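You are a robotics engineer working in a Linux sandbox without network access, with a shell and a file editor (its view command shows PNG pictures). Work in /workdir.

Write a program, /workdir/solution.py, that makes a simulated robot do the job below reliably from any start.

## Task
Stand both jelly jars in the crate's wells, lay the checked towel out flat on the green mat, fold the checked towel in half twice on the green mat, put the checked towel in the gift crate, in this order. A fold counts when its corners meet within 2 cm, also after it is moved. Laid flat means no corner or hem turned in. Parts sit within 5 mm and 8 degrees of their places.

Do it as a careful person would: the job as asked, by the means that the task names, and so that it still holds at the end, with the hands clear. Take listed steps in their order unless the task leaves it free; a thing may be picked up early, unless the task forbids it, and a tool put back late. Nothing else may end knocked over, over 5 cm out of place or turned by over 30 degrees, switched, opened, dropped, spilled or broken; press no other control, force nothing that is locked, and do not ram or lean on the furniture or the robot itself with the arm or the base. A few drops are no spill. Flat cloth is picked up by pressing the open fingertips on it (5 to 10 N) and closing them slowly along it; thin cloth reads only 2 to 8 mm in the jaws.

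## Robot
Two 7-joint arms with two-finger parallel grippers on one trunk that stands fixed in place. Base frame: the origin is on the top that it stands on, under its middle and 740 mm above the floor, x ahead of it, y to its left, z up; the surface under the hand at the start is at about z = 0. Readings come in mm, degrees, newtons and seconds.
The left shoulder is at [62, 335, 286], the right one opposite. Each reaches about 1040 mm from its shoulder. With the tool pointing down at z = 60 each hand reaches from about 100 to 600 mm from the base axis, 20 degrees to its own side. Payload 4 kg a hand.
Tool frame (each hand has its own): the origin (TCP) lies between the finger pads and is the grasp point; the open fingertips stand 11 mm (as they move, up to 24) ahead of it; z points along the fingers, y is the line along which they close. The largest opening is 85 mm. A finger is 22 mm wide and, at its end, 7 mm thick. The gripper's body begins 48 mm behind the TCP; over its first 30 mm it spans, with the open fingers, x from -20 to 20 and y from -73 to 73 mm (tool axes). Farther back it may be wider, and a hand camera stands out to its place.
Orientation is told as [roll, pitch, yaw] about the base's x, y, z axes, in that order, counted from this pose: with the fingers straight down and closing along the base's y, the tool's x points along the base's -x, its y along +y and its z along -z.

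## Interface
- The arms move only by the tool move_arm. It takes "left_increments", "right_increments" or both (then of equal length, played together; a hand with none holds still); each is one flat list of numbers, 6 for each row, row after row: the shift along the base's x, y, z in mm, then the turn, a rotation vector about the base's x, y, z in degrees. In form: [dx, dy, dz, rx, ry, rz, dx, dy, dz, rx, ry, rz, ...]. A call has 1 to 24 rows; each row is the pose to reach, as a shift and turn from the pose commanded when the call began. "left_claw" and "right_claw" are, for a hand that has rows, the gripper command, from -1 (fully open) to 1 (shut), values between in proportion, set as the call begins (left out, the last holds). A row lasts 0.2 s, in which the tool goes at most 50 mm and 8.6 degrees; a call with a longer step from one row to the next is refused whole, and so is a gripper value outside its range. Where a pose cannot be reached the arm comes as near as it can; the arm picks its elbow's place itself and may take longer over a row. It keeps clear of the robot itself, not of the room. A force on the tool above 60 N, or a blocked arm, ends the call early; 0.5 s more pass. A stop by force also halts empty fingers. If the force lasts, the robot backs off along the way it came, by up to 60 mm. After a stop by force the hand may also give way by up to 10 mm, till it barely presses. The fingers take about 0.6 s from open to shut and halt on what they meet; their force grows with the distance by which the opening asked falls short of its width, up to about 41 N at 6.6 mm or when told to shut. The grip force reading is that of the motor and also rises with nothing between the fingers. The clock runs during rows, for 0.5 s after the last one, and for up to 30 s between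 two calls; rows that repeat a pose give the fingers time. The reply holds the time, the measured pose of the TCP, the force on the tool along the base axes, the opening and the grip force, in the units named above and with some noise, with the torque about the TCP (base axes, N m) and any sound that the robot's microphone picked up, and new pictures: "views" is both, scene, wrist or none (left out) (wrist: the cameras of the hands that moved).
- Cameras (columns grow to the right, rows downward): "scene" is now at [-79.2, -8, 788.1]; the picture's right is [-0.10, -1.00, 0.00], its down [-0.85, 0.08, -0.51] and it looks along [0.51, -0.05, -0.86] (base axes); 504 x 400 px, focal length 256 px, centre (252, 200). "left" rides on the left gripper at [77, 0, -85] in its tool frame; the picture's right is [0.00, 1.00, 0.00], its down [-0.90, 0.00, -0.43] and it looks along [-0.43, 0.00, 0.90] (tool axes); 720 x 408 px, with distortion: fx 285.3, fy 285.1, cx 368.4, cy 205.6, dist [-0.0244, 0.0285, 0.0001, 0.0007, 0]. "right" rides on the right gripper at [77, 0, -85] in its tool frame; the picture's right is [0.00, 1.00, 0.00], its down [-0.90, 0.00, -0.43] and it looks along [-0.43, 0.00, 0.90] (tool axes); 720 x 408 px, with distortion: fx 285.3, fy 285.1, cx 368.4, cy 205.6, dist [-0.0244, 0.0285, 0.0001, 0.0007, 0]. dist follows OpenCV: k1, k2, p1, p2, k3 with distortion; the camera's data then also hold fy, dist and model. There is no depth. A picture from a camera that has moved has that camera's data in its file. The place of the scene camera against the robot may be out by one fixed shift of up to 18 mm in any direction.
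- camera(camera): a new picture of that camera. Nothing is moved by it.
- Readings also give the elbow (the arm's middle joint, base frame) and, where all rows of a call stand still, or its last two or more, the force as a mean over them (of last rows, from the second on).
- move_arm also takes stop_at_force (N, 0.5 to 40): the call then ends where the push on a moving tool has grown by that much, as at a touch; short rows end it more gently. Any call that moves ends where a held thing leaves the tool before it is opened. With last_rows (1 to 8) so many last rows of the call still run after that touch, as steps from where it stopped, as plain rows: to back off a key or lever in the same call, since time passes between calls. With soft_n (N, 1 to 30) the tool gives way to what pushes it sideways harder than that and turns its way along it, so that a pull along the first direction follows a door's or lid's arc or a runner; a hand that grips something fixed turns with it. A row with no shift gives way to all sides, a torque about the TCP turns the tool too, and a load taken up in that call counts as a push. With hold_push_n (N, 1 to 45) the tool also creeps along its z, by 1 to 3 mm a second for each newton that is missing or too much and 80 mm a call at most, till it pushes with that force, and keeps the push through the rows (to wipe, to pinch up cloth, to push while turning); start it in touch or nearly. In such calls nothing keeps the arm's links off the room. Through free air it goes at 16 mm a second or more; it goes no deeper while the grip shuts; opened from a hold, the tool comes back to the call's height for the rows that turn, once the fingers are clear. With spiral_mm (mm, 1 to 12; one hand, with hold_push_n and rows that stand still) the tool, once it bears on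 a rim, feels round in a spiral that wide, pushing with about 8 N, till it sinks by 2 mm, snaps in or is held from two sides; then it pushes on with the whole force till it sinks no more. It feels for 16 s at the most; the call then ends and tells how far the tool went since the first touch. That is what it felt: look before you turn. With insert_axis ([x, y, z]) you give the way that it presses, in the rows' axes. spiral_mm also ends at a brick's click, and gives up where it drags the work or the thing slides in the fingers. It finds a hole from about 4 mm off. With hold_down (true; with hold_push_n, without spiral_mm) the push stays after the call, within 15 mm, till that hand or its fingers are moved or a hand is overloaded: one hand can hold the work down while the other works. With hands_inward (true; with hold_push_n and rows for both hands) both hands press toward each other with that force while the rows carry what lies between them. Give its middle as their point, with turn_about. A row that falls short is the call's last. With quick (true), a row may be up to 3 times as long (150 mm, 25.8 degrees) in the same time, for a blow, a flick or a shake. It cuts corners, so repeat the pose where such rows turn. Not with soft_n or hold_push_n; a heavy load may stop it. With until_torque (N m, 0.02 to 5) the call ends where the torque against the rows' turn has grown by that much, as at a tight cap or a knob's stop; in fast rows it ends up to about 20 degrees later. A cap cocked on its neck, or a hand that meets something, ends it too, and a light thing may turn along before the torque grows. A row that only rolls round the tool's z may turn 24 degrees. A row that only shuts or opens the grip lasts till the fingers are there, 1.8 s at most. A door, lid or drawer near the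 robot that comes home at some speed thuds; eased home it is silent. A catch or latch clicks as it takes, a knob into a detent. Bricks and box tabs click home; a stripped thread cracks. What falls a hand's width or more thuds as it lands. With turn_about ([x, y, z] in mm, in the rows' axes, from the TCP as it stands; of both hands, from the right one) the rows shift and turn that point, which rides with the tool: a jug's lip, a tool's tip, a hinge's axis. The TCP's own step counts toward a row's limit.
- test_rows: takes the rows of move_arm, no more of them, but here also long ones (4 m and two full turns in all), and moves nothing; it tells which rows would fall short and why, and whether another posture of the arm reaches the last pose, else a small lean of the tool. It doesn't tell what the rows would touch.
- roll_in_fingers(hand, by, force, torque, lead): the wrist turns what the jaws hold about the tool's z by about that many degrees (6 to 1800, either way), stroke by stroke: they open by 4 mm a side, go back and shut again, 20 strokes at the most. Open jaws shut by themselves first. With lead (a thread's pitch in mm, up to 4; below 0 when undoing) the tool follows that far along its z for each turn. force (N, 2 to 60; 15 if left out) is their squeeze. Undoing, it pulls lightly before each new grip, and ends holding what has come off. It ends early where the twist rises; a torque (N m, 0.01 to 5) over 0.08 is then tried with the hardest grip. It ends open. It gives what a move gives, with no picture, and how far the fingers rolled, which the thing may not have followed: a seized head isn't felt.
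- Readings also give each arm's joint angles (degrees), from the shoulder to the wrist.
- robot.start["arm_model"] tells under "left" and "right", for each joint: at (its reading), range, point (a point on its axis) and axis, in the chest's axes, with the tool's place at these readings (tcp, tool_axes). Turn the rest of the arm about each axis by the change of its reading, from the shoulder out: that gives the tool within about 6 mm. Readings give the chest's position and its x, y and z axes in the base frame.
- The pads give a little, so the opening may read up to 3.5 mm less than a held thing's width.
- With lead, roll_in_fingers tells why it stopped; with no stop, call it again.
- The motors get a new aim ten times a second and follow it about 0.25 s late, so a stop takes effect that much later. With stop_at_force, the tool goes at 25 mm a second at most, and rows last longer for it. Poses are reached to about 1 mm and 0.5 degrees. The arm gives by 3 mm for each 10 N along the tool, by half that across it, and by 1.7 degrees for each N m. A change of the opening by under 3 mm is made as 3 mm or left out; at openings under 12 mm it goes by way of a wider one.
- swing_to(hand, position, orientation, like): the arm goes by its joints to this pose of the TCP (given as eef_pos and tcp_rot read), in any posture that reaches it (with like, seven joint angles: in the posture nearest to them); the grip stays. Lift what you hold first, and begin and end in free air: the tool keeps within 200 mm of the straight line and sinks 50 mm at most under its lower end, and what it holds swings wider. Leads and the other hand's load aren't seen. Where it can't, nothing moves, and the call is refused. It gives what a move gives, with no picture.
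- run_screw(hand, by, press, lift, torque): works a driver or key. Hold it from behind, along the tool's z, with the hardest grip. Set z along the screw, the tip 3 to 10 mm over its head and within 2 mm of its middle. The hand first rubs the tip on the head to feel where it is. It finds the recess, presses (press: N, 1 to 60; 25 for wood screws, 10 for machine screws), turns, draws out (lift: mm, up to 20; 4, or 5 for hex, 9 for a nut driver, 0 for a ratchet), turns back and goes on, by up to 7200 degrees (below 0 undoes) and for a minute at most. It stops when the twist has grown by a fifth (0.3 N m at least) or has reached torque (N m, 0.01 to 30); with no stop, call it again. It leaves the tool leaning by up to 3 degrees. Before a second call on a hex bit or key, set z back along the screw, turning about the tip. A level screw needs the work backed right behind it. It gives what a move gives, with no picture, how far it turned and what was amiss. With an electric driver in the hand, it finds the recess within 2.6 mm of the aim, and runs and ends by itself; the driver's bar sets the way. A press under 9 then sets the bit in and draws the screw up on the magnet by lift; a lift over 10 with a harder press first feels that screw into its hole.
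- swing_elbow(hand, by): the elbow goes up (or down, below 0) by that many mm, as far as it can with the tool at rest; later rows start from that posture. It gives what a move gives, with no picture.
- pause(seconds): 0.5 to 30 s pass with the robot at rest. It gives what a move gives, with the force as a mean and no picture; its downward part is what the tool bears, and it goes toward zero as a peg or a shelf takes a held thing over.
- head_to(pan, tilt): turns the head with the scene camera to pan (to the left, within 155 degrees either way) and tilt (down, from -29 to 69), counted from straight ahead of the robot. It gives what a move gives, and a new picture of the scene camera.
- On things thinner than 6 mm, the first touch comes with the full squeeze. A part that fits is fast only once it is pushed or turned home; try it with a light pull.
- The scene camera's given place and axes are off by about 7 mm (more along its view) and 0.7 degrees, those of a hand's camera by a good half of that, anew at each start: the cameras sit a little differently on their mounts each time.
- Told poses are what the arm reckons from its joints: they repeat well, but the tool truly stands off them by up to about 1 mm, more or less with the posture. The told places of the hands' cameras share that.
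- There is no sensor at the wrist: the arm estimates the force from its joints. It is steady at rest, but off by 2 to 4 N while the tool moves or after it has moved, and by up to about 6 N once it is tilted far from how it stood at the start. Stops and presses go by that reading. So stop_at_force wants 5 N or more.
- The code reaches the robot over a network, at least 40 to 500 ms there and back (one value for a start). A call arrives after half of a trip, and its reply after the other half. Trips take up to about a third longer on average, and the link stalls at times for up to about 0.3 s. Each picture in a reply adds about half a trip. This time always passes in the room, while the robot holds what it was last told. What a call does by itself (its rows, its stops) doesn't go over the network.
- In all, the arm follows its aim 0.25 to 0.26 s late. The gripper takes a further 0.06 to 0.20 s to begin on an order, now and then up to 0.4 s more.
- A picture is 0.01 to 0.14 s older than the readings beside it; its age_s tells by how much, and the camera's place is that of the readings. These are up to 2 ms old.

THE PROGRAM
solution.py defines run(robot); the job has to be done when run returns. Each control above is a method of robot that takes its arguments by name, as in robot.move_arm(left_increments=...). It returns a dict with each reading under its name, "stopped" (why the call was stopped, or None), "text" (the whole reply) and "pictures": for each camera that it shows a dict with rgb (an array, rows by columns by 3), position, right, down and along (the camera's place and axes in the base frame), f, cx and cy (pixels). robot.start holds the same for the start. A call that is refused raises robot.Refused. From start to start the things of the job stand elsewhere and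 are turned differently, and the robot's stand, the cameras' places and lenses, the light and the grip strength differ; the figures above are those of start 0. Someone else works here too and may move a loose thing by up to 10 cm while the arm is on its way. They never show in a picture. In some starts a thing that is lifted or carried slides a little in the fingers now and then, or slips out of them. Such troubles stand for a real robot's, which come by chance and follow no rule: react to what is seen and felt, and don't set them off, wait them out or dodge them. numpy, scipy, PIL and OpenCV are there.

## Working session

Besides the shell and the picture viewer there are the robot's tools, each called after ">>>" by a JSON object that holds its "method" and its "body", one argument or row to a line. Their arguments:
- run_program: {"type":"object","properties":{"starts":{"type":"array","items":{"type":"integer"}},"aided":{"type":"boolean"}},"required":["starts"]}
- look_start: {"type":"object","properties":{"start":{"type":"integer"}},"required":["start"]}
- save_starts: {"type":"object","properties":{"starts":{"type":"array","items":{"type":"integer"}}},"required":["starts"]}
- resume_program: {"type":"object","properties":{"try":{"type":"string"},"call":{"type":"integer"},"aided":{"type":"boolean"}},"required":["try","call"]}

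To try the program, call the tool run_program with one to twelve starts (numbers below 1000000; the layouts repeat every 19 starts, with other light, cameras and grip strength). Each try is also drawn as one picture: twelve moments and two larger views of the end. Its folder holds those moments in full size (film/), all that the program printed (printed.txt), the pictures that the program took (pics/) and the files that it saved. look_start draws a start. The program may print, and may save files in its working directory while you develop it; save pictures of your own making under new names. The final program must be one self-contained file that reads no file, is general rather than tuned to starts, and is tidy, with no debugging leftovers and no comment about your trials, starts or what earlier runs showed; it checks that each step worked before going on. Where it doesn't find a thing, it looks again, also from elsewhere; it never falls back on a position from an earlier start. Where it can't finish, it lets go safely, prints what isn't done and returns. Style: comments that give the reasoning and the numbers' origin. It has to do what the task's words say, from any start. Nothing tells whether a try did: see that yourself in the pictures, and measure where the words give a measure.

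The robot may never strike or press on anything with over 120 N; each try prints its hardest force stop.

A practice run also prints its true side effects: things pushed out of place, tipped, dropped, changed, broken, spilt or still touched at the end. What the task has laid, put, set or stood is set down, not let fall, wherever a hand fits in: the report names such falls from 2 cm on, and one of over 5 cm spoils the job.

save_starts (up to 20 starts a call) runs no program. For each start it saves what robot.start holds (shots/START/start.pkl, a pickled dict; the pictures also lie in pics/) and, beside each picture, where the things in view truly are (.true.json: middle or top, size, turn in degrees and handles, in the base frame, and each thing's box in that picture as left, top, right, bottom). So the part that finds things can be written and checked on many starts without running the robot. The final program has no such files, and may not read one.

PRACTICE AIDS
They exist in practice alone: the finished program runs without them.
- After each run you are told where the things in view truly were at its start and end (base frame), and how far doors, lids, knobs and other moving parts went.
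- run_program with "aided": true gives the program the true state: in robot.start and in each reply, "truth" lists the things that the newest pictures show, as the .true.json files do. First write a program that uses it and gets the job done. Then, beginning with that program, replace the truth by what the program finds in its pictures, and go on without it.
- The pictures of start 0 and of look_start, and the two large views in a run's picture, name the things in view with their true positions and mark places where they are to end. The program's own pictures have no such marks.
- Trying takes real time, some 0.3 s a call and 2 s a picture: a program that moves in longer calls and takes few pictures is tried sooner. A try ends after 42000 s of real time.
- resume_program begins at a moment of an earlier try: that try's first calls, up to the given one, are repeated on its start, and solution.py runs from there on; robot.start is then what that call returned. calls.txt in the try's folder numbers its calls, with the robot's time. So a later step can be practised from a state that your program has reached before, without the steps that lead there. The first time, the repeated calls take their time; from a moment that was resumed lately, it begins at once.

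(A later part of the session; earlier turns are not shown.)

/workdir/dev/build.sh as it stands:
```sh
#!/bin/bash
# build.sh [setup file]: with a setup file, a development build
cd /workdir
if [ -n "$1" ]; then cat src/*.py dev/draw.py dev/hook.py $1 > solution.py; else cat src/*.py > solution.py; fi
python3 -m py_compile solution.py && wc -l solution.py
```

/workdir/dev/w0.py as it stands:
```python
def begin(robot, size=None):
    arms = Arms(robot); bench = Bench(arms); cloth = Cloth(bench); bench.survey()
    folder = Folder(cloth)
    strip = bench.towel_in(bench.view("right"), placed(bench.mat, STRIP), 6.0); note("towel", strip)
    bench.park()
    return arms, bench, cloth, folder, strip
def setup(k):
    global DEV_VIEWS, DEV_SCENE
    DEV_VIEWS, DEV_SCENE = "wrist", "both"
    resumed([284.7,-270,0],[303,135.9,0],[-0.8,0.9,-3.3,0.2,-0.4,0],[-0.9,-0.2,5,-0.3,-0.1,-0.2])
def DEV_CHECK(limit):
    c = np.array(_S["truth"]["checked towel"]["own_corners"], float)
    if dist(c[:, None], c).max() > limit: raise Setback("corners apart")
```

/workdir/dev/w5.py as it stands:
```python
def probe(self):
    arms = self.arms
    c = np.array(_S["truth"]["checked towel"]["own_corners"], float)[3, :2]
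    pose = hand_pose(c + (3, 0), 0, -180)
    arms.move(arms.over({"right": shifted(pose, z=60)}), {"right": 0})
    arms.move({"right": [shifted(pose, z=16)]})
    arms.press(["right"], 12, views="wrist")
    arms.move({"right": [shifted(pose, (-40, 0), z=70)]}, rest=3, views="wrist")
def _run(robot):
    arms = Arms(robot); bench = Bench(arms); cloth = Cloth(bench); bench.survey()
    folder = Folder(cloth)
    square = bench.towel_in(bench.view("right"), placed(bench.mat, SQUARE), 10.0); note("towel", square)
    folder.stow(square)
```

```bash
cd /workdir && cat src/00_head.py src/30_arms.py src/40_bench.py
```

```text
"""Stand two jars in the crate's wells, spread the towel on the mat, fold it twice
and lay it in the crate. Lengths are in mm, angles in degrees, all in the base frame."""

import itertools

import cv2
import numpy as np
from scipy import ndimage
from scipy.optimize import least_squares
from scipy.spatial.transform import Rotation


class Box:
    """A kind of rectangular thing: its size, and the mix in which it stands out
    from the grey table by at least twice `contrast`."""

    def __init__(self, size, height, mix, contrast):
        self.size, self.height, self.mix, self.contrast = np.array(size), height, mix, contrast


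WORK_AREA = ((0, -750), (800, 600))
FINGER_SHADOWS = [np.array([
    (232, 242), (278, 242), (278, 305), (232, 400), (505, 400), (452, 305), (452, 242), (498, 242),
    (545, 305), (600, 322), (720, 385), (720, 408), (0, 408), (0, 385), (130, 322), (185, 305)])]
LABEL_RADIUS, LID_RADIUS = 21.0, 25.5

PERIOD = 36.0

HEM_PHASE = 13.7
TOWEL_LONG, TOWEL_SHORT = 436.0, 297.0

HANDS = ("left", "right")
SIDE = {"left": 1, "right": -1}
FINGERS_DOWN = np.diag([-1.0, 1, -1])
FINGER = 23.0
WRIST = 310.0
CAMERA = np.array([77.0, 0, -85])
CAMERA_TILT = 25.5
NEAREST, FARTHEST = 272.0, 700.0
OPEN = 85.0
TRAVEL = 140.0

JAR_RADIUS, JAR_HEIGHT, JAR_GRASP = 28.0, 82.0, 41.0
CRATE_FLOOR = 5.0
WELLS = np.array([(136.5, -67), (136.5, 67)])
BAY_MIDDLE, BAY_SIZE = np.array([-34.0, 0]), np.array([267.0, 196])


class Setback(Exception):
    """A step did not come off; the message says what was seen or felt."""

# ---------------------------------------------------------------- moving the arms

def hand_pose(xy, z, yaw, lean=(0, 0)):
    """A pose is the place of the shut fingertips, the hand's yaw, and how far the
    wrist leans from upright towards x and y. The fingers close across the yaw's heading."""
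    return np.array([xy[0], xy[1], z, yaw, lean[0], lean[1]], float)


def shifted(pose, by=(0, 0), z=None):
    return hand_pose(pose[:2] + by, pose[2] if z is None else z, pose[3], pose[4:])


def tool_frame(pose):
    lean = Rotation.from_rotvec([-pose[5], pose[4], 0], degrees=True)
    axes = (lean * Rotation.from_euler("z", pose[3], degrees=True)).as_matrix() @ FINGERS_DOWN
    return pose[:3] - FINGER * axes[:, 2], axes


def camera_pose(xy, z, yaw, pitch):
    """The pose that puts a hand's camera at a place; at CAMERA_TILT it looks straight down."""
    pose = hand_pose((0, 0), 0, yaw, pitch * heading(yaw))
    tcp, axes = tool_frame(pose)
    pose[:3] = np.r_[xy, z] - tcp - axes @ CAMERA
    return pose


def wrist_offset(hand, pose):
    """The way from the shoulder to the wrist, whose length the elbow limits."""
    lean = np.radians(np.hypot(*pose[4:]))
    up = np.r_[np.sin(lean) * unit(pose[4:]), np.cos(lean)]
    return pose[:3] + (FINGER + WRIST) * up - (62, 335 * SIDE[hand], 286)


def in_reach(hand, pose, margin=6):
    span = np.linalg.norm(wrist_offset(hand, pose))
    return NEAREST + margin < span < FARTHEST - margin


def leaned_into_reach(hand, pose):
    pose = pose.copy()
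    while not in_reach(hand, pose, 0) and np.hypot(*pose[4:]) < 55:
        offset = wrist_offset(hand, pose)
        step = unit(offset[:2]) * (0.5 if np.linalg.norm(offset) < 2 * NEAREST else -0.5)
        pose[4:] += step
        if step @ offset[:2] < 0 and np.linalg.norm(offset[:2]) < 50:
            break
    return pose


def level_pose(hand, xy, z, yaw):
    """The most upright pose in reach that keeps both fingertips level, or None.
    Leaning far towards the camera's side would lower the camera onto the table."""
    for lean in sorted(range(-24 - int(z / 2.5), 46), key=abs):
        pose = hand_pose(xy, z, yaw, lean * heading(yaw))
        if in_reach(hand, pose):
            return pose
    return None


def gap_between(poses):
    """The room between the two hands, each taken as the balls of HAND_HULL."""
    left, right = (tcp + HAND_HULL[:, :3] @ axes.T for tcp, axes in map(tool_frame, poses.values()))
    return (dist(left[:, None], right) - HAND_HULL[:, 3:] - HAND_HULL[:, 3]).min()


def subdivided(ways, step, turn):
    """Waypoints (hands by points by 6) with points put in between, in step for all hands."""
    points = [ways[:, 0]]
    for a, b in zip(np.moveaxis(ways[:, :-1], 1, 0), np.moveaxis(ways[:, 1:], 1, 0)):
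        angle = np.abs(b[:, 3] - a[:, 3]) + dist(a[:, 4:], b[:, 4:])
        count = int(max(dist(a[:, :3], b[:, :3]).max() / step, angle.max() / turn)) + 1
        points += list(np.linspace(a, b, count + 1)[1:])
    return np.stack(points, 1)


def increments(frames, origin):
    """Rows for the robot. Turns are counted on past half a circle, so that the
    way from row to row is the short one."""
    rows, last = [], np.zeros(3)
    for tcp, axes in frames:
        turn = Rotation.from_matrix(axes @ origin[1].T).as_rotvec(degrees=True)
        last = min(turn, turn - 360 * unit(turn), key=lambda option: dist(option, last))
        rows += [*(tcp - origin[0]), *last]
    return [float(value) for value in rows]


HAND_HULL = np.array([(0, 0, z, 48) for z in range(-90, -340, -40)]
                     + [(0, y, -55, 25) for y in (-42, 0, 42)] + [(75, 0, -95, 30)], float)
ELBOW_OUT = {"left": [-10, 25, -45, 90, 18, 75, 55], "right": [-45, 25, -50, 90, 22, 75, 55]}


class Arms:
    """Moves the hands along paths: a dict that gives a list of poses for each hand."""

    def __init__(self, robot):
        self.robot, self.reading = robot, robot.start

    def frame(self, hand):
        turn = Rotation.from_euler("xyz", self.reading[hand + "_tcp_rot"], degrees=True)
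        return np.array(self.reading[hand + "_eef_pos"], float), turn.as_matrix() @ FINGERS_DOWN

    def pose(self, hand):
        tcp, axes = self.frame(hand)
        tip, up = tcp + FINGER * axes[:, 2], -axes[:, 2]
        lean = unit(up[:2]) * np.degrees(np.arccos(min(up[2], 1)))
        upright = Rotation.from_rotvec([lean[1], -lean[0], 0], degrees=True).apply(-axes[:, 0])
        return hand_pose(tip, tip[2], wrapped(bearing(upright), 130 * SIDE[hand]), lean)

    def width(self, hand):
        return self.reading[hand + "_grip_width"]

    def rows(self, paths, step, turn):
        """The poses of each hand row by row, leaned where the arm needs it."""
        count = max(map(len, paths.values())) + 1
        ways = [[self.pose(hand), *path] for hand, path in paths.items()]
        ways = subdivided(np.array([way + way[-1:] * (count - len(way)) for way in ways]), step, turn)
        for hand, way in zip(paths, ways):
            way[1:] = np.reshape([leaned_into_reach(hand, pose) for pose in way[1:]], (-1, 6))
        return dict(zip(paths, subdivided(ways, step, turn)[:, 1:]))

    def can_follow(self, paths):
        step = 120
        while max(map(len, (rows := self.rows(paths, step, step / 2)).values())) > 24:
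            step *= 1.3
        try:
            reply = self.robot.test_rows(**{
                hand + "_increments": increments(map(tool_frame, way), self.frame(hand))
                for hand, way in rows.items()})
        except self.robot.Refused:
            return False
        return "fall short" not in reply["text"]

    def move(self, paths, openings=None, step=45, rest=0, views=None, **options):
        """Follow the paths, at most `step` mm a row, then stand for `rest` rows. The
        openings are set at the outset. Returns False where a guarded move is stopped."""
        rows = self.rows({hand: path or [self.pose(hand)] for hand, path in paths.items()}, step, 8.2)
        frames = {hand: [tool_frame(pose) for pose in [*way, *way[-1:].repeat(rest, 0)]]
                  for hand, way in rows.items()}
        origins = {hand: self.frame(hand) for hand in paths}
        for hand, opening in (openings or {}).items():
            options[hand + "_claw"] = 1 - 2 * opening / OPEN
        count = max(map(len, frames.values()))
        for first in range(0, count, 24):
            for hand, way in frames.items():
                options[hand + "_increments"] = increments(way[first:first + 24], origins[hand])
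                origins[hand] = way[first:first + 24][-1]
            if views and first + 24 >= count:
                options["views"] = views
            self.reading = self.robot.move_arm(**options)
            if self.reading["stopped"] and not ("hold_push_n" in options and "left the tool" in self.reading["stopped"]):
                if "stop_at_force" in options:
                    return False
                raise Setback(self.reading["stopped"])
        if "hold_push_n" not in options:
            for hand, way in rows.items():
                # The first move after a press ends a few mm off in height.
                if (np.abs(self.pose(hand) - way[-1]) > (8, 8, 15, 6, 6, 6)).any():
                    raise Setback(f"the {hand} hand fell short")
        return True

    def press(self, hands, force, **options):
        """Creep down until each hand bears on what is below it. The push outlasts the call."""
        for _ in range(3):
            self.move(dict.fromkeys(hands, []), rest=5, hold_push_n=force, **options)
            if all(self.reading[hand + "_contact_force"][2] > force - 2 for hand in hands):
                return

    def try_move(self, *args, **options):
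        """For the way out of a setback, where a further stop is no reason to stay."""
        try:
            return self.move(*args, **options)
        except (Setback, self.robot.Refused):
            return False

    def swing(self, hand, pose):
        """Go to a pose with the elbow up and outward. Rows let it drift, in the end
        into the other arm's way or round behind the shoulder."""
        tcp, axes = tool_frame(pose)
        turn = Rotation.from_matrix(axes @ FINGERS_DOWN).as_euler("xyz", degrees=True)
        drift = np.subtract(self.reading[hand + "_joint angles"], ELBOW_OUT[hand])[:3]
        if dist(tcp, self.frame(hand)[0]) > 10 or np.abs(drift).max() > 30:
            try:
                self.reading = self.robot.swing_to(hand=hand, position=tcp.tolist(),
                                                   orientation=turn.tolist(), like=ELBOW_OUT[hand])
            except self.robot.Refused:
                self.try_move(self.over({hand: pose}))

    def over(self, poses):
        """Paths that rise clear of jars and cloth, cross over and come down to the poses."""
        paths = {}
        for hand, pose in poses.items():
            start, end = (shifted(p, z=max(p[2], TRAVEL)) for p in (self.pose(hand), pose))
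            # The turn is over before the hands come close to each other.
            paths[hand] = [start, np.r_[0.3 * start[:3] + 0.7 * end[:3], end[3:]], end, pose]
        return paths


# ---------------------------------------------------------------- looking around

class Bench:
    """What is known of the table: the poses of mat and crate and the cameras' errors."""

    def __init__(self, arms):
        self.arms = arms
        self.mounts = {hand: np.zeros(6) for hand in HANDS}
        self.boxes = {}

    @property
    def mat(self):
        return self.boxes[MAT]

    @property
    def crate(self):
        return self.boxes[CRATE]

    def view(self, camera):
        return View(self.arms.reading["pictures"][camera], camera, self.mounts.get(camera, np.zeros(6)))

    def look(self, poses):
        self.arms.move(self.arms.over(poses), dict.fromkeys(poses, OPEN), rest=1, views="wrist")
        return {hand: self.view(hand) for hand in poses}

    def parked(self, hand):
        """A pose high over the hand's own side, out of the other one's way and sight."""
        y = self.mat[1] + 130 if MAT in self.boxes else 0
        return hand_pose((420, y + 290 * SIDE[hand]), 260, 90 * SIDE[hand])

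    def park(self):
        for hand in HANDS:
            self.arms.swing(hand, self.parked(hand))

    def search(self, hand):
        """Views of a hand's half of the table from ever new places."""
        other, = set(HANDS) - {hand}
        for x, y in ((330, 280), (540, 280), (540, 40), (330, 40), (330, 480), (520, 480)):
            eye = camera_pose((x, y * SIDE[hand]), 430, 90 * SIDE[hand], 10)
            yield self.look({hand: eye, other: self.parked(other)})[hand]

    def find(self, kind, views, hand):
        """Take a box's pose from the first view in which its outline fits, looking on if need be."""
        for view in itertools.chain(views, self.search(hand)):
            if kind in self.boxes and self.refit(kind, self.boxes[kind], view):
                return
            if self.refit(kind, find_box(view, kind), view):
                return
        raise Setback("the mat or the crate is nowhere to be seen")

    def refit(self, kind, guess, view):
        # Outline points are 8 mm apart, so this asks for 10 cm of edge in each direction.
        fresh = {kind: guess}
        if guess is None or fit_boxes([view], fresh)[kind] < 12:
            return False
        self.boxes.update(fresh)
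        return True

    def survey(self):
        """Find mat and crate, then see each from the opposite side to correct the cameras."""
        views = self.look({hand: camera_pose((390, 270 * SIDE[hand]), 470, 0, 22) for hand in HANDS})
        self.find(MAT, [views["right"], views["left"]], "right")
        self.find(CRATE, [views["left"], views["right"]], "left")
        again = self.look({"left": camera_pose(self.crate[:2] + (150, 10), 380, 180, 8),
                           "right": camera_pose(self.mat[:2] + (170, -60), 380, -180, 8)})
        fitting = fit_boxes([*views.values(), *again.values()], self.boxes, self.mounts)
        note("survey", list(fitting.values()), self.mat, self.crate, self.mounts)

    def clear_of_crate(self, pose):
        """Whether fingertips, gripper body and camera stay off the crate and its jars."""
        tcp, axes = tool_frame(pose)
        hull = [(0, y, FINGER) for y in (-30, 30)] + [(0, y, -48) for y in (-73, 73)]
        hull += [(CAMERA[0] + 15, y, CAMERA[2] + 15) for y in (-45, 0, 45)]
        points = tcp + np.array(hull) @ axes.T
        local = local_to(self.crate, points[:, :2])
        on_crate = (np.abs(local) < CRATE.size / 2 + 18).all(1) & (points[:, 2] < CRATE.height + 12)
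        on_jar = (dist(local[:, None], WELLS).min(1) < JAR_RADIUS + 25) & (points[:, 2] < JAR_HEIGHT + 20)
        return not (on_crate | on_jar).any()

    def framing(self, hand, points):
        """The lowest camera pose that shows the points between the picture's top and the fingers."""
        options = []
        for turn, pitch in itertools.product((0, 90, 180), (26, 20, 12, 4, -4)):
            yaw = turn * SIDE[hand]
            local = local_to(np.array([0, 0, yaw]), points)
            low, high = local.min(0), local.max(0)
            top, bottom = np.tan(np.radians(np.array([-34, 6.5]) + CAMERA_TILT - pitch))
            height = max((high - low)[0] / (bottom - top), (high - low)[1] / 2.1, 340)
            place = placed(np.array([0, 0, yaw]), (low[0] - top * height, (low + high)[1] / 2))
            pose = camera_pose(place, height, yaw, pitch)
            cost = height + 0.4 * abs(yaw - self.arms.pose(hand)[3]) + 1.5 * (26 - pitch)
            cramped = wrist_offset(hand, pose)[0] < 80 or not in_reach(hand, pose)
            options.append((cost + 1000 * cramped, len(options), pose))
        for _, _, pose in sorted(options):
            if self.arms.can_follow(self.arms.over({hand: pose, "left": self.parked("left")})):
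                return pose
        raise Setback("no camera can be brought over the towel")

    def towel_in(self, view, centre, z):
        return Towel(view, centre, z, [(self.crate, CRATE.size + 24)])

    def look_at_towel(self, expected, z=3.0):
        """The towel, whole, where the points `expected` say or wherever else it lies."""
        elsewhere = self.search("right")
        for _ in range(8):
            if expected is None:
                view, centre = next(elsewhere, None), self.mat[:2] + (150, 0)
                if view is None:
                    break
            else:
                view = self.look({"right": self.framing("right", expected),
                                  "left": self.parked("left")})["right"]
                centre = np.mean(expected, 0)
            towel = self.towel_in(view, centre, z)
            if towel.area < 0.05 * TOWEL_LONG * TOWEL_SHORT:
                expected = None
            elif towel.cut.any() or expected is None:
                beyond = towel.line - left_of(towel.tangent) * np.where(towel.cut, 70, 25)[:, None]
                expected = beyond
            else:
                self.park()
                return towel
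        raise Setback("the towel is nowhere to be seen whole")
```

```bash
cd /workdir && cat src/60_cloth.py src/20_towel.py
```

```text
# ---------------------------------------------------------------- handling the towel

class Grip:
    """A pinch: the fingers come down `opening` apart round `centre`, in line with
    `inward`. The outer finger does the travelling, so that the rest of the towel
    stays as it lies, and the pinch ends where the inner finger came down."""

    def __init__(self, centre, inward, opening, slide=None):
        self.centre, self.inward, self.opening = centre, unit(inward), opening
        self.slide = opening / 2 if slide is None else slide
        self.point = centre + self.inward * self.slide

    def yaws(self, hand, turn=0):
        """The yaws that close along this grip and leave the wrist room to turn."""
        yaws = wrapped(bearing(self.inward) + np.array([-90, 90]), 130 * SIDE[hand])
        return [yaw for yaw in yaws
                if all(-12 <= angle * SIDE[hand] <= 285 for angle in (yaw, yaw + turn))]


def corner_grip(corner, along, across, kind):
    a, c, angle, opening, slide = kind
    along, across = unit(along), unit(across)
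    x, y = heading(angle)
    return Grip(corner + a * along + c * across, x * along + y * across, opening, slide)


def tip_grip(tip, other):
    if tip.quality < 0.3:
        return Grip(tip.point + 34 * tip.inward, tip.inward, 48, 0)
    along, across = sorted(tip.hems, key=lambda hem: -hem @ (other.point - tip.point))
    return corner_grip(tip.point + max(tip.gap - 5, 0) * tip.inward, along, across, V["grip"])


def touching(pose, by=0.0):
    """The pose with the fingers' lower edge `by` mm over the mat."""
    return shifted(pose, z=MAT.height + by + 11 * np.sin(np.radians(np.hypot(*pose[4:]))))


def near_hem(mat):
    """Where the near hem is to lie along the mat: far enough out for the right hand
    to work beside its own arm's foot, near enough for the far hem to be on the mat."""
    return max(-125.0, 122 - mat[0])


class Lay:
    """The plan for lifting the towel by two tips and laying it out.

    It is laid further out than its place on the mat, where both hands can get
    at any part of it, and from where it can be slid home."""

    def __init__(self, bench, towel, tips):
        self.mat = bench.mat
        left, right = tips["left"], tips["right"]
        self.grips = {"left": tip_grip(left, right), "right": tip_grip(right, left)}
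        chord = self.grips["right"].point - self.grips["left"].point
        self.span = np.linalg.norm(chord)
        self.turn = wrapped(self.mat[2] - 90 - bearing(chord))
        self.inset = np.mean([abs((self.grips[h].point - tips[h].point) @ left_of(unit(chord)))
                              for h in HANDS])
        length = dist(left.point, right.point)
        corners = [p.quality > 0.3 and p.hem_towards(q) is not None for p, q in ((left, right), (right, left))]
        self.drop = TOWEL_SHORT if length > TOWEL_SHORT + 35 else TOWEL_LONG
        side = TOWEL_LONG + TOWEL_SHORT - self.drop
        whole = all(corners) and length > TOWEL_SHORT - 35
        self.widest = min(self.span + side - length + 20 if whole else TOWEL_LONG, TOWEL_LONG)
        self.leftmost = 200 if corners[0] else 165
        # Laid with the body trailing on the side where it lay, the held hem ends
        # the same way up as it was pinched, and unfolds when the fingers open.
        middle = (left.point + right.point) / 2
        ahead = (towel.plan.xy[towel.mask].mean(0) - middle) @ left_of(chord) > 0
        hemmed = any(corners) or towel.hem_between(left.point, right.point) > 0.4 * length
        self.way = -1 if ahead and hemmed else 1
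        self.finishing = whole and self.drop == TOWEL_SHORT and self.way > 0

    def options(self):
        """Pairs of pinch poses, the least awkward first."""
        options = []
        for yaws in itertools.product(*(self.grips[hand].yaws(hand, self.turn) for hand in HANDS)):
            poses = {hand: level_pose(hand, self.grips[hand].centre, 0, yaw)
                     for hand, yaw in zip(HANDS, yaws)}
            self.yaws = {hand: yaw + self.turn for hand, yaw in zip(HANDS, yaws)}
            ends = self.ends(self.span + 20)
            every = [*poses.values(), *ends.values()]
            if any(pose is None for pose in every):
                continue
            if min(map(gap_between, (poses, self.pinched(poses), self.held(0, 0, self.span)))) > 10:
                cost = sum(np.hypot(*pose[4:]) + 0.1 * abs(abs(pose[3]) - 120) for pose in every)
                options.append((cost + 0.5 * abs(self.turn), poses))
        return options

    def pinched(self, poses):
        return {hand: shifted(pose, self.grips[hand].point - pose[:2]) for hand, pose in poses.items()}

    def held(self, x, z, span, middle=None):
        """The hands' poses with the towel held across the mat, x from its middle."""
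        if middle is None:
            middle = FOLD_MIDDLE if self.drop == TOWEL_SHORT else max(self.leftmost - span / 2, FOLD_MIDDLE)
        return {hand: hand_pose(placed(self.mat, (x, middle + SIDE[hand] * span / 2)), z, self.yaws[hand])
                for hand in HANDS}

    def near(self):
        """Where along the mat the near edge is to come to lie."""
        return (300 if self.drop == TOWEL_SHORT else 255) - self.mat[0]

    def stations(self):
        """Where along the mat the hands set out and where they end. They go further
        than the towel is long, so that its lower end is dragged straight."""
        if self.way < 0:
            return min(self.near() + self.drop + 100, 690 - self.mat[0]), self.near() + self.inset
        return 175 - self.mat[0], self.near() + self.drop - self.inset

    def hanging(self):
        return self.drop - self.inset + 35

    def lifting(self, poses):
        """Up, then over to the start, turning as one rigid pair."""
        goal = self.held(self.stations()[0], self.hanging(), self.span, FOLD_MIDDLE)
        start, end = (np.mean([pair[hand][:2] for hand in HANDS], 0) for pair in (poses, goal))
        paths = {}
        for hand, pose in poses.items():
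            paths[hand] = [shifted(pose, z=60)]
            for part in (0.25, 0.5, 0.75, 1):
                pivot = np.r_[start + part * (end - start), part * self.turn]
                paths[hand].append(hand_pose(
                    placed(pivot, pose[:2] - start), 60 + np.sin(part * np.pi / 2) * (goal[hand][2] - 60),
                    pose[3] + part * self.turn, pose[4:] * (1 - part)))
        return paths

    def ends(self, span):
        return {hand: level_pose(hand, pose[:2], 0, pose[3])
                for hand, pose in self.held(self.stations()[1], 0, span).items()}

    def laying(self, span):
        """A shallow first leg sweeps the bottom hem back as it lands, then 45 degrees
        down lay the cloth without slack."""
        start, end = self.stations()
        paths = {}
        for hand, last in self.ends(span).items():
            if last is None:
                last = leaned_into_reach(hand, self.held(end, 0, span)[hand])
            legs = ((start, self.hanging()), (start + 0.3 * (end - start), self.hanging() - 75),
                    (end - self.way * 25, 32))
            paths[hand] = [self.held(x, z, span)[hand] for x, z in legs]
            paths[hand][-1][4:] = last[4:]
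            paths[hand] += [shifted(touching(last, 20), self.way * 6 * heading(self.mat[2])),
                            touching(last, 5)]
        return paths


class Cloth:
    """Spreads, folds and stows the towel."""

    def __init__(self, bench):
        self.bench, self.arms = bench, bench.arms
        self.tried = []

    def holds(self, hands):
        return all(self.arms.width(hand) > 1 for hand in hands)

    def pinch(self, grips, poses):
        """Press the open fingertips on the cloth, close them, and lift a little."""
        arms = self.arms
        arms.move(arms.over({hand: shifted(pose, z=70) for hand, pose in poses.items()}),
                  {hand: grip.opening for hand, grip in grips.items()})
        missing = list(grips)
        for deeper in (0, 7):
            arms.move({hand: [shifted(touching(poses[hand], 5), deeper * grips[hand].inward)]
                       for hand in missing}, {hand: grips[hand].opening for hand in missing}, step=35)
            arms.move({hand: [arms.pose(hand)] * 4 + [shifted(arms.pose(hand), grips[hand].slide * grips[hand].inward)]
                       for hand in missing}, step=10, hold_push_n=PRESS)
            arms.move(dict.fromkeys(missing, []), dict.fromkeys(missing, 0), rest=3, hold_push_n=PRESS)
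            for _ in missing:
                # The call ends early if the cloth slips from one of the hands.
                if arms.try_move({hand: [shifted(arms.pose(hand), z=28)] for hand in missing}, step=15):
                    break
            missing = [hand for hand in grips if not self.holds([hand])]
            if not missing:
                return
        raise Setback("the fingers shut on nothing")

    def smooth_out(self, grips, turn):
        """Undo a pinch the way it was made: press down and open along the cloth."""
        arms = self.arms
        arms.move(dict.fromkeys(grips, []), rest=3, hold_push_n=PRESS - 2)
        arms.move({hand: [shifted(arms.pose(hand), placed(np.array([0, 0, turn]), -grip.slide * grip.inward))]
                   for hand, grip in grips.items()},
                  {hand: grip.opening + 6 for hand, grip in grips.items()}, step=10, rest=2,
                  hold_push_n=PRESS - 2)
        arms.move({hand: [shifted(arms.pose(hand), z=60)] for hand in grips}, step=30, views=DEV_VIEWS)

    def choose_lay(self, towel):
        """The most promising lay that the arms can follow, and the poses for its pinches."""
        options = []
        pairs = [(score, a, b) for score, a, b in ranked_pairs(towel) if not any(
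            dist(np.sort([a.point, b.point], 0), failed).max() < 25 for failed in self.tried)]
        for score, a, b in pairs[:16]:
            for pair in ((a, b), (b, a)):
                lay = Lay(self.bench, towel, dict(zip(HANDS, pair)))
                options += [(0.6 * cost - score - 300 * lay.finishing, lay, poses, pair) for cost, poses in lay.options()
                            if all(map(self.bench.clear_of_crate, poses.values()))]
        for cost, lay, poses, (a, b) in sorted(options, key=lambda option: option[0])[:30]:
            lay.yaws = {hand: pose[3] + lay.turn for hand, pose in poses.items()}
            ok = self.arms.can_follow(joined(self.arms.over(poses), lay.lifting(lay.pinched(poses)), lay.laying(lay.span + 20)))
            note("option", round(-cost), a.point.round(), round(a.quality, 1), b.point.round(), round(b.quality, 1), "turn", round(lay.turn), "way", str(lay.way) + "F" * int(lay.finishing),
                 "drop", lay.drop, "yaws", [round(p[3]) for p in poses.values()], ok)
            if ok:
                self.tried.append(np.sort([a.point, b.point], 0))
                return lay, poses
        return None, None

    def lay_out(self, towel):
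        """Lift the towel by the best two tips, pull it taut and lay it out. Returns
        points round the place where it should now lie."""
        arms = self.arms
        lay, poses = self.choose_lay(towel)
        if lay is None:
            return self.drag_to_mat(towel)
        self.pinch(lay.grips, poses)
        now = {hand: arms.pose(hand) for hand in HANDS}
        lay.span = dist(now["left"][:2], now["right"][:2])
        arms.move(lay.lifting(now))
        apart = unit(arms.pose("left")[:2] - arms.pose("right")[:2]) * max(lay.widest - lay.span, 4) / 2
        arms.move({hand: [shifted(arms.pose(hand), SIDE[hand] * apart)] for hand in HANDS},
                  step=5, stop_at_force=TAUT, views=DEV_SCENE)
        if not self.holds(HANDS):
            raise Setback("the towel slipped from the fingers")
        span = max(dist(arms.pose("left")[:2], arms.pose("right")[:2]) - 5, lay.span)
        note("span", lay.span, span, lay.widest)
        if span > TOWEL_SHORT + 20:
            lay.drop = min(lay.drop, TOWEL_SHORT)
        arms.move(lay.laying(span), step=35)
        self.smooth_out(lay.grips, lay.turn)
        self.tried.clear()
        sides = (-250, 260) if span > 300 else (-100 - span / 2, 260)
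        return placed(lay.mat, [(lay.near() + x, y) for x in (-35, lay.drop + 20) for y in sides])

    def drag_to_mat(self, towel):
        """Where two hands cannot get at the towel, one draws it out over the mat."""
        arms, bench = self.arms, self.bench
        middle = towel.line.mean(0)
        for tip in sorted(towel.tips(), key=lambda tip: -dist(tip.point, middle) - 300 * tip.quality):
            grip = Grip(tip.point + 34 * tip.inward, tip.inward, 48, 0)
            if any(dist(tip.point, failed).max() < 25 for failed in self.tried):
                continue
            for hand in HANDS[::-1]:
                for yaw in grip.yaws(hand):
                    pose = level_pose(hand, grip.centre, 0, yaw)
                    if pose is None or not bench.clear_of_crate(pose):
                        continue
                    if arms.can_follow(joined(arms.over({hand: pose}), self.trailing(hand, pose))):
                        self.tried.append(np.array([tip.point] * 2))
                        self.pinch({hand: grip}, {hand: pose})
                        return self.trail(hand)
        self.tried.clear()
        raise Setback("no part of the towel is in reach")

    def trailing(self, hand, pose):
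        """The way of one hand that lays the towel down in a line along the middle of the mat."""
        y = self.bench.mat[1] + 60
        return {hand: [shifted(pose, z=max(pose[2], 300)), hand_pose((260, y), 420, pose[3]),
                       hand_pose((640, y), 30, pose[3])]}

    def trail(self, hand):
        arms = self.arms
        other, = set(HANDS) - {hand}
        arms.move(arms.over({other: self.bench.parked(other)}))
        arms.move(self.trailing(hand, arms.pose(hand)), step=35)
        arms.move({hand: []}, {hand: 45}, rest=2)
        return [(x, self.bench.mat[1] + y) for x in (200, 680) for y in (-120, 240)]

    def can_slide(self, towel):
        """Whether the towel is all but flat, with a good long hem facing the robot and room to go."""
        right, _, _, left = local_to(self.bench.mat, towel.quad())
        good = [tip for tip in towel.tips() if tip.quality > 0.7]
        return (towel.area > 0.86 * TOWEL_LONG * TOWEL_SHORT and abs(dist(left, right) - TOWEL_LONG) < 20
                and abs(bearing(left - right) - 90) < 15 and abs(left[1] + right[1]) / 2 < 70
                and near_hem(self.bench.mat) + 60 < min(left[0], right[0]) and max(left[0], right[0]) < 130
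                and all(any(dist(tip.point, corner) < 15 for tip in good) for corner in towel.quad()[[0, 3]]))

    def slide_home(self, towel):
        """A pinch leaves the hem that it held tucked under. Fingertips pressed on the opposite hem
        slide the towel to its place, which rolls the tuck out, and they leave no mark themselves."""
< truncated lines 283-294 >
...                step=10, hold_push_n=PRESS, views=DEV_VIEWS)
        arms.move({hand: [shifted(arms.pose(hand), z=60)] for hand in HANDS}, step=30)
        return placed(goal, [(x, y) for x in (-30, TOWEL_SHORT + 25) for y in (-250, 250)])

    def misfit(self, towel, size):
        """How far the outline is from a rectangle of this size that lies along the
        mat's sides: the worst error of a side, and the most that a corner lacks."""
        corners = towel.quad()
        sides = dist(corners, np.roll(corners, -1, 0))
        lacking = [dist(towel.line, corner).min() for corner in corners]
        note("quad", corners.round().tolist(), "sides", sides, "lacking", np.array(lacking),
             "area", round(towel.area / size[0] / size[1], 3))
        return np.abs(sides - np.tile(size, 2)).max(), max(lacking)

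    def lies_flat(self, towel):
        sides, corner = self.misfit(towel, (TOWEL_SHORT, TOWEL_LONG))
        on_mat = (np.abs(local_to(self.bench.mat, towel.quad())) < MAT.size / 2 - 3).all()
        return sides < 12 and corner < 10 and on_mat and towel.area > 0.955 * TOWEL_LONG * TOWEL_SHORT

    def spread(self, expected):
        for _ in range(V["lays"]):
            towel = self.bench.look_at_towel(expected)
            note("towel", towel)
            if self.lies_flat(towel):
                return towel
            try:
                expected = self.slide_home(towel) if self.can_slide(towel) else self.lay_out(towel)
            except Setback as setback:
                print("Trying the towel again:", setback)
                expected = self.let_go() or towel.line
        raise Setback("the towel does not lie flat")

    def let_go(self):
        """Lay down whatever cloth is held, away from the table's edges, open, and rise."""
        arms, expected = self.arms, None
        poses = {hand: arms.pose(hand) for hand in HANDS if 1 < arms.width(hand) < 15}
        try:
            if len(poses) == 1 and min(pose[2] for pose in poses.values()) > 60:
                expected = self.trail(*poses)
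            elif poses and min(pose[2] for pose in poses.values()) > 60:
                arms.move(joined(carried(poses, np.array([520, self.bench.mat[1] + FOLD_MIDDLE]), 0, 30)), step=35)
        except (Setback, arms.robot.Refused) as setback:
            print("Letting go here:", setback)
        if poses:
            arms.try_move(dict.fromkeys(poses, []), dict.fromkeys(poses, 45), rest=2)
        arms.try_move({hand: [shifted(arms.pose(hand), z=max(arms.pose(hand)[2], TRAVEL))] for hand in HANDS})
        self.bench.park()
        return expected

# ---------------------------------------------------------------- the towel

class Towel:
    """The towel's outline in one view, and which stretches of it are hems."""

    STEP = 2.0  # spacing of the outline's points

    def __init__(self, view, centre, z, keep_out=()):
        plan = self.plan = Plan(view, np.subtract(centre, (400, 420)), np.add(centre, (400, 420)),
                                z, 1.25)
        self.dye = blur(log_ratio(plan.rgb, 0, 2), 0.8)
        self.mask = self.segment(keep_out)
        self.area = self.mask.sum() * plan.step ** 2
        if self.area > 0:
            self.trace()

    def segment(self, keep_out):
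        """The dark checks show as dots of dye that nothing else on the table has.
        All three shades are equally bright in the red channel, so the region is
        grown from the dots up to the strongest edge in that channel."""
        plan, px = self.plan, 1 / self.plan.step
        free = plan.seen.copy()
        for pose, size in keep_out:
            free &= ~plan.inside(pose, size)
        yellow = blur(log_ratio(plan.rgb, 1, 2), 2 * px)
        dots = cv2.morphologyEx(yellow, cv2.MORPH_TOPHAT, disc(15 * px)) > 0.25
        dots &= free & (log_ratio(plan.rgb, 0, 1) > 0.2) & (plan.rgb[..., 0] > 60)
        dots = cv2.morphologyEx(dots.astype(np.uint8), cv2.MORPH_OPEN, disc(2 * px))
        groups, count = ndimage.label(ndimage.distance_transform_edt(1 - dots) < 24 * px)
        if dots.sum() < 600 * px * px:
            return np.zeros_like(free)
        sizes = [ndimage.label(dots * (groups == k + 1))[1] for k in range(count)]
        dots = dots * (groups == np.argmax(sizes) + 1)
        away = ndimage.distance_transform_edt(1 - dots) * plan.step
        red = blur(plan.rgb[..., 0], 1)
        bright = red / (blur(red * dots, 20 * px) / (blur(dots, 20 * px) + 1e-6) + 1)
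        # Overexposed orange turns yellow-green, but the mat is far darker.
        green = (blur(share(plan.rgb, MAT.mix), 1) > MAT.contrast) & (bright < 0.75)
        grey = (away > 35) & (away < 80) & free & ~green
        cast = np.percentile(self.dye[grey], 30) if grey.sum() > 500 else 0.0
        warm = (self.dye > cast + 0.3) & (bright > 0.7) & (away < 28) & ~green & free
        cool = (self.dye < cast + 0.08) & (bright < 0.9)
        seeds = np.zeros(free.shape, np.int32)
        seeds[cv2.erode((green | cool | (bright < 0.4)).astype(np.uint8), disc(1)) > 0] = 1
        seeds[away > 34] = 1
        seeds[cv2.erode(warm.astype(np.uint8), disc(2)) > 0] = 2
        # What is out of sight seeds neither side, and its black border lets nothing through.
        relief = np.repeat((red * free).astype(np.uint8)[..., None], 3, -1)
        grown = (cv2.watershed(relief, seeds * free) == 2) & free
        grown = cv2.morphologyEx(grown.astype(np.uint8), cv2.MORPH_CLOSE, disc(3))
        parts, count = ndimage.label(cv2.morphologyEx(grown, cv2.MORPH_OPEN, disc(2)))
        if count == 0:
            return np.zeros_like(free)
        return ndimage.binary_fill_holes(parts == np.bincount(parts.ravel())[1:].argmax() + 1)

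    def trace(self):
        plan = self.plan
        contour = max(cv2.findContours(self.mask.astype(np.uint8), cv2.RETR_EXTERNAL,
                                       cv2.CHAIN_APPROX_NONE)[0], key=len)
        if cv2.contourArea(contour, True) < 0:
            contour = contour[::-1]
        line = ndimage.gaussian_filter1d(plan.low + contour[:, 0] * plan.step, 1.5, 0, mode="wrap")
        along = np.r_[0, np.cumsum(dist(line, np.roll(line, -1, 0)))]
        even = np.arange(0, along[-1], self.STEP)
        line = np.stack([np.interp(even, along[:-1], c, period=along[-1]) for c in line.T], -1)
        self.tangent = unit(np.roll(line, -6, 0) - np.roll(line, 6, 0))
        inward = left_of(self.tangent)
        # The mask ends one pixel short of the edge.
        self.line = line - plan.step * inward
        self.cut = plan.read(plan.seen, self.line - 5 * inward) < 0.5

        # Beside a hem the stripes run parallel to the outline, and a dyed stripe
        # begins right at the hem or half a period in. Folds cut the checks anywhere.
        depth = np.arange(3, 3 + PERIOD, 1.5)
        strip = np.minimum(plan.read(self.dye, self.line[:, None] + depth[:, None] * inward[:, None]), 1.6)
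        strip -= strip.mean(1, keepdims=True)
        span = int(PERIOD / self.STEP)
        wave = ndimage.uniform_filter1d(strip @ np.exp(-2j * np.pi * depth / PERIOD), span, mode="wrap")
        power = ndimage.uniform_filter1d((strip ** 2).sum(1), span, mode="wrap")
        wave *= np.exp(2j * np.pi * HEM_PHASE / PERIOD) / np.sqrt(power * len(depth) / 2 + 1e-6)
        self.wave = wave
        self.hem = np.where(self.cut, 0, wave.real - 0.5 * np.sign(wave.real) * np.minimum(
            np.abs(wave.imag), 2 * np.abs(wave.real)))

    def stretch(self, index, start, end):
        """Indices of the outline from `start` to `end` mm past a point (before it if negative)."""
        steps = np.arange(abs(start), abs(end), self.STEP) / self.STEP
        return (index + np.sign(end) * steps).astype(int) % len(self.line)

    def tips(self):
        """The places where the outline turns outward sharply."""
        line = self.line
        back, on = unit(np.roll(line, 12, 0) - line), unit(np.roll(line, -12, 0) - line)
        turn = np.degrees(np.arctan2((left_of(-back) * on).sum(1), (-back * on).sum(1)))
        peaks = (turn > 35) & (turn == ndimage.maximum_filter1d(turn, 35, mode="wrap"))
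        found = [self.tip_at(i) for i in np.flatnonzero(peaks) if not self.cut[i]]
        found.sort(key=lambda tip: -tip.quality)
        return [tip for i, tip in enumerate(found)
                if all(dist(tip.point, better.point) > 30 for better in found[:i])]

    def tip_at(self, index):
        """A tip is a corner of the towel where two hems meet at a right angle. The
        hems are also tried further out, past a curled or turned-in end."""
        point = self.line[index]
        near = self.plan.xy[self.mask]
        tip = Tip(point, unit(near[dist(near, point) < 55].mean(0) - point))
        for start, end, worth in ((10, 64, 1.0), (35, 95, 0.8), (60, 120, 0.6)):
            sides = [self.stretch(index, sign * start, sign * end) for sign in (1, -1)]
            lines = [fit_line(self.line[side]) for side in sides]
            hems = np.array([direction for _, direction in lines])
            hemlike = min(abs(self.hem[side[7:]].mean()) for side in sides)
            if hemlike < 0.55 or left_of(hems[0]) @ hems[1] < np.cos(np.radians(20)):
                continue
            corner = crossing(*lines)
            gap = dist(self.line, corner).min()
            quality = worth * np.clip((40 - gap) / 34, 0, 1)
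            if quality > tip.quality:
                tip = Tip(corner, unit(hems.sum(0)), hems, quality, gap)
        return tip

    def hem_ends(self):
        """Points 16 mm short of where a hem leaves the outline; gaps of 20 mm are bridged."""
        found = []
        for sign in (1, -1):
            hem = ndimage.maximum_filter1d(sign * self.hem > 0.55, 11, mode="wrap")
            hem = ndimage.minimum_filter1d(hem, 11 + 16, mode="wrap")
            found += [Tip(self.line[i], left_of(self.tangent[i]))
                      for i in np.flatnonzero(hem != np.roll(hem, 1))]
        return found

    def hem_between(self, a, b):
        """How much of the straight way from a to b has a hem beside it."""
        along = unit(b - a)
        local = (self.line - a) @ np.array([along, left_of(along)]).T
        beside = (local[:, 0] > 0) & (local[:, 0] < dist(a, b)) & (np.abs(local[:, 1]) < 35)
        beside &= np.abs(self.tangent @ along) > 0.9
        return abs(self.hem[beside & (np.abs(self.hem) > 0.55)].sum()) * self.STEP

    def quad(self):
        """The corners of the four straight sides that fit the outline best, in the
        order near right, far right, far left, near left."""
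        corners = cv2.boxPoints(cv2.minAreaRect(self.line.astype(np.float32))).astype(float)
        middle = corners.mean(0)
        corners = np.array(sorted(corners, key=lambda c: bearing(c - middle)))
        for band in (25, 8):
            lines = []
            for a, b in zip(corners, np.roll(corners, -1, 0)):
                along = unit(b - a)
                local = (self.line - a) @ np.array([along, left_of(along)]).T
                side = (np.abs(local[:, 1]) < band) & (self.tangent @ along > 0.8)
                lines.append(fit_line(self.line[side]) if side.sum() > 10 else (a, along))
            corners = np.array([crossing(lines[i - 1], lines[i]) for i in range(4)])
        return corners

    def halfway(self, a, b, inset):
        """The point `inset` inside the side from corner a to corner b that halves the cloth.
        The checks are centred on the towel, so it is on the nearest edge of a stripe,
        even where a ruffled end makes the outline's middle a few mm out."""
        along = unit(b - a)
        point = (a + b) / 2 + 25 * left_of(along)
        run, band = np.arange(-PERIOD, PERIOD, 1.0), np.arange(-9, 9, 2.0)
        strip = self.plan.read(self.dye, point + run[:, None, None] * along + band[:, None] * left_of(along))
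        strip = np.minimum(strip, 1.6).mean(1)
        dyed = np.angle((strip - strip.mean()) @ np.exp(2j * np.pi * run / PERIOD)) * PERIOD / (2 * np.pi)
        return self.inside_edge(point + (dyed % (PERIOD / 2) - PERIOD / 4) * along, left_of(along), inset)

    def inside_edge(self, point, inward, inset):
        """The point, moved along `inward` to lie `inset` inside the outline a finger's width around."""
        local = local_to(np.r_[point, bearing(inward)], self.line)
        edge = (np.abs(local[:, 1]) < 14) & (np.abs(local[:, 0]) < 60)
        if not edge.any():
            raise Setback("the towel's edge is not straight")
        return point + (np.percentile(local[edge, 0], 25) + inset) * inward

    def depth(self, xy):
        """How far inside the outline a point lies."""
        return cv2.pointPolygonTest(self.line.astype(np.float32), tuple(map(float, xy)), True)


class Tip:
    """A point of the outline; `quality` runs from 0 for a mere fold to 1 for a
    corner of the towel that lies flat, and `gap` is how much of a corner is missing."""

    def __init__(self, point, inward, hems=(), quality=0.0, gap=0.0):
        self.point, self.inward, self.hems, self.quality, self.gap = point, inward, hems, quality, gap

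    def hem_towards(self, other):
        """The hem that runs from this corner to another point, if one does."""
        along = unit(other.point - self.point)
        return next((hem for hem in self.hems if hem @ along > np.cos(np.radians(20))), None)


def fit_line(points):
    """A point on the line through the points and its direction, from first to last."""
    fit = cv2.fitLine(points.astype(np.float32), cv2.DIST_L1, 0, 0.01, 0.01).ravel().astype(float)
    return fit[2:], fit[:2] * (1 if fit[:2] @ (points[-1] - points[0]) >= 0 else -1)


def crossing(first, second):
    (a, u), (b, v) = first, second
    return a + u * ((b - a) @ left_of(v)) / (u @ left_of(v) + 1e-9)


def ranked_pairs(towel):
    """Pairs of places to hold the towel up by, the most promising first.

    Held by two corners of a hem it hangs flat. Held by one corner and a point
    on one of its hems, that corner's other hem hangs straight and offers two
    corners next time. Held by any two far points, it trails a corner. A hem
    that is not in sight all the way may have a flap on it, which stays draped over it."""
    pairs = []
    for a, b in itertools.combinations(towel.tips() + towel.hem_ends(), 2):
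        span = dist(a.point, b.point)
        if span < 190:
            continue
        ends = [p.quality * (p.hem_towards(q) is not None) for p, q in ((a, b), (b, a))]
        if span > TOWEL_LONG + 25:
            ends = [0, 0]
        long = span > TOWEL_SHORT + 35
        uncovered = min(towel.hem_between(a.point, b.point) / (0.85 * span - 25), 1) ** 2
        worth = max(ends) * (800 if long else 400) + min(ends) * (400 if span > TOWEL_SHORT - 35 else 100)
        score = span * (0.8 + 0.6 * uncovered) + worth * (0.3 + 0.7 * uncovered)
        pairs.append((score, a, b))
    return sorted(pairs, key=lambda pair: -pair[0])
```

```bash
cd /workdir && cat dev/hook.py dev/last.sh; dev/build.sh "dev/w0.py dev/w6lib.py dev/w5.py"
```

```text
# ================================================================ development only
import builtins, json, time, traceback
np.set_printoptions(precision=1, suppress=True, linewidth=250)
_LOG = open("log.txt", "w")
_S = {"n": 0, "truth": {}, "sum": [], "t": 0, "k": 0}
def _log(*a): builtins.print(*a, file=_LOG, flush=True)
def print(*a):
    _log("PRINT", *a); _S["sum"].append(" ".join(map(str, a))[:110])
def _truth_line():
    t = _S["truth"].get("checked towel")
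    if not t: return ""
    c = np.array(t["own_corners"], float); d = dist(c[:, None], c)
    return f"open {t['lies_open']} top {t['top_z']} own {c.astype(int).tolist()} d03 {d[0,3]:.0f} d12 {d[1,2]:.0f} d01 {d[0,1]:.0f} d23 {d[2,3]:.0f} dmax {d.max():.0f}"
def note(*a):
    if a[0] == "towel":
        t = a[1]; tr = _S["truth"].get("checked towel", {}); _S["k"] += 1
        im = draw(t, tr.get("own_corners", []))
        cv2.putText(im, f"{_S['n']} a{t.area/436/297:.2f} {tr.get('lies_open','')}", (100, 130), 0, .6, (0, 255, 255), 2)
        cv2.imwrite(f"t{_S['k']:02d}_{_S['n']:03d}.png", im)
        _log("TOWEL", _S["n"], f"area {t.area/436/297:.2f}", _truth_line())
        c = np.array(tr.get("own_corners", np.zeros((4, 3))), float); d = dist(c[:, None], c)
        _S["sum"].append(f"{t.area/436/297:.2f}" + (f"[{d[0,3]:.0f},{d[1,2]:.0f},{d[0,1]:.0f},{d[2,3]:.0f}]" if d[0, 3] + d[1, 2] < 150 and tr and _S["k"] > 1 else ""))
    else: _log("NOTE", *a)
class _Proxy:
    def __init__(s, robot):
        s.r, s.start, s.Refused = robot, robot.start, robot.Refused; s.arms = Arms(s); s.keep(robot.start)
    def keep(s, st):
        for t in st.get("truth") or []: _S["truth"][t["name"]] = t
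    def __getattr__(s, name):
        def call(**k):
            import sys
            f = sys._getframe(1); names = []
            while f and len(names) < 4:
                names.append(f.f_code.co_name); f = f.f_back
            tag = ".".join([n for n in names if n not in ("move", "can_follow", "call", "run", "_run", "follow")][:2][::-1])
            st = getattr(s.r, name)(**k); _S["n"] += 1
            if name == "test_rows":
                _log(_S["n"], "test", st["text"][:260]); return st
            s.keep(st)
            if "time" in st: s.arms.reading = st; _S["t"] = st["time"]
            opts = {a: (round(float(b), 2) if isinstance(b, float) else b) for a, b in k.items() if "increments" not in a and a != "views"}
            _log(_S["n"], tag, "t", _S["t"], opts or "", "STOP " + st["stopped"][:60] if st.get("stopped") else "",
                 *[f"{h[0]}:{s.arms.pose(h)} F{st[h+'_contact_force']} w{st[h+'_grip_width']} q{np.array(st[h+'_joint angles'])[[0,1,2,4,6]].astype(int)}" for h in HANDS if h + "_increments" in k])
            for c, p in (st.get("pictures") or {}).items():
                cv2.imwrite(f"p{_S['n']:03d}_{tag.split('.')[-1]}_{c}.png", np.asarray(p["rgb"])[..., ::-1])
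                json.dump({"cam": {a: np.array(b).tolist() for a, b in p.items() if a != "rgb"}, "truth": st.get("truth")},
                          open(f"p{_S['n']:03d}_{tag.split('.')[-1]}_{c}.json", "w"))
            if st.get("pictures") and st.get("truth") and any(w in tag for w in ("turn_", "smooth_out", "slide", "stow", "fold", "carry", "probe", "hang", "shake", "straddle", "release", "page", "scoop")): _log("      ", _truth_line())
            return st
        return call
STARTS={(569,264):0,(537,324):1,(558,366):2,(414,348):3,(558,291):4,(276,435):5,(602,305):6,(473,343):7,(602,107):8,(477,364):9,(503,331):10,(503,233):11,(502,411):12,(398,402):13,(352,363):14,(379,381):15,(236,285):16,(469,362):16,(262,369):17,(502,362):18}
def which(robot):
    for t in robot.start.get('truth') or []:
        if 'jar' in t['name'] and tuple(int(v) for v in t['centre'][:2]) in STARTS: return STARTS[tuple(int(v) for v in t['centre'][:2])]
_run = run
def run(robot):
    t0 = time.time()
    try:
        setup(which(robot))
        _run(_Proxy(robot))
    except Exception:
        _log(traceback.format_exc()); _S["sum"].append(traceback.format_exc()[-400:])
    builtins.print(" | ".join(_S["sum"]), f"| sim {_S['t']:.0f}s wall {time.time()-t0:.0f}s")
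def resumed(mat, crate, left, right):
    def survey(self):
        self.boxes.update({MAT: np.array(mat), CRATE: np.array(crate)})
        self.mounts.update(left=np.array(left), right=np.array(right))
    Bench.survey = survey
    Jars.stand_both = lambda self: None
#!/bin/bash
# last.sh [camera] [scale] [cols]: log and montage of the newest run
cd /workdir; dev/show.sh | grep -v -E "^[0-9]+ [a-zA-Z_.]*(look|park|press)" | cut -c1-170; r=$(ls runs | tail -1); rm -f view/m.png
python3 dev/mont.py view/m.png ${3:-3} ${2:-0.6} $(ls runs/$r/p*_${1:-right}.png | tail -${4:-9})
1756 solution.py
```

>>> {"method": "resume_program", "body": {
  "try": "053_start7",
  "call": 98,
  "aided": true
}}

```text
start 7: the program ran to its end; ended at 284 s after 17 calls; force stops 0; side effects: none; picture: runs/057_start7/film.png
truly, at the start (base frame, mm): cactus jelly jar middle [473.0, 343.0, 41.0], turned 130.0 degrees; cactus jelly jar middle [281.0, 343.0, 41.0], turned -121.0 degrees; checked towel middle [612.0, -312.0, 19.0], its own corners [[735.0, -411.0, 16.0], [636.0, -414.0, 5.0], [522.0, -248.0, 1.0], [665.0, -242.0, 24.0]], 22% lying open; green mat top [285.0, -270.0, 2.0], turned 90.0 degrees; gift crate top [269.0, 135.0, 5.0], turned 90.0 degrees; gift crate middle [303.0, 135.0, 20.0], turned 90.0 degrees
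truly, at the end (base frame, mm): cactus jelly jar middle [473.0, 343.0, 41.0], turned 130.0 degrees; cactus jelly jar middle [281.0, 343.0, 41.0], turned -121.0 degrees; checked towel middle [269.0, 132.0, 11.0], its own corners [[370.0, 64.0, 6.0], [370.0, 67.0, 9.0], [366.0, 65.0, 10.0], [361.0, 90.0, 24.0]], 25% lying open; green mat top [285.0, -270.0, 2.0], turned 90.0 degrees; gift crate top [269.0, 135.0, 5.0], turned 90.0 degrees; gift crate middle [303.0, 135.0, 20.0], turned 90.0 degrees; press lever middle [190.0, 480.0, 25.0], turned 180.0 degrees; press lid middle [348.0, 515.0, 21.0], turned 90.0 degrees
0.24 | sim 283s wall 241s
```

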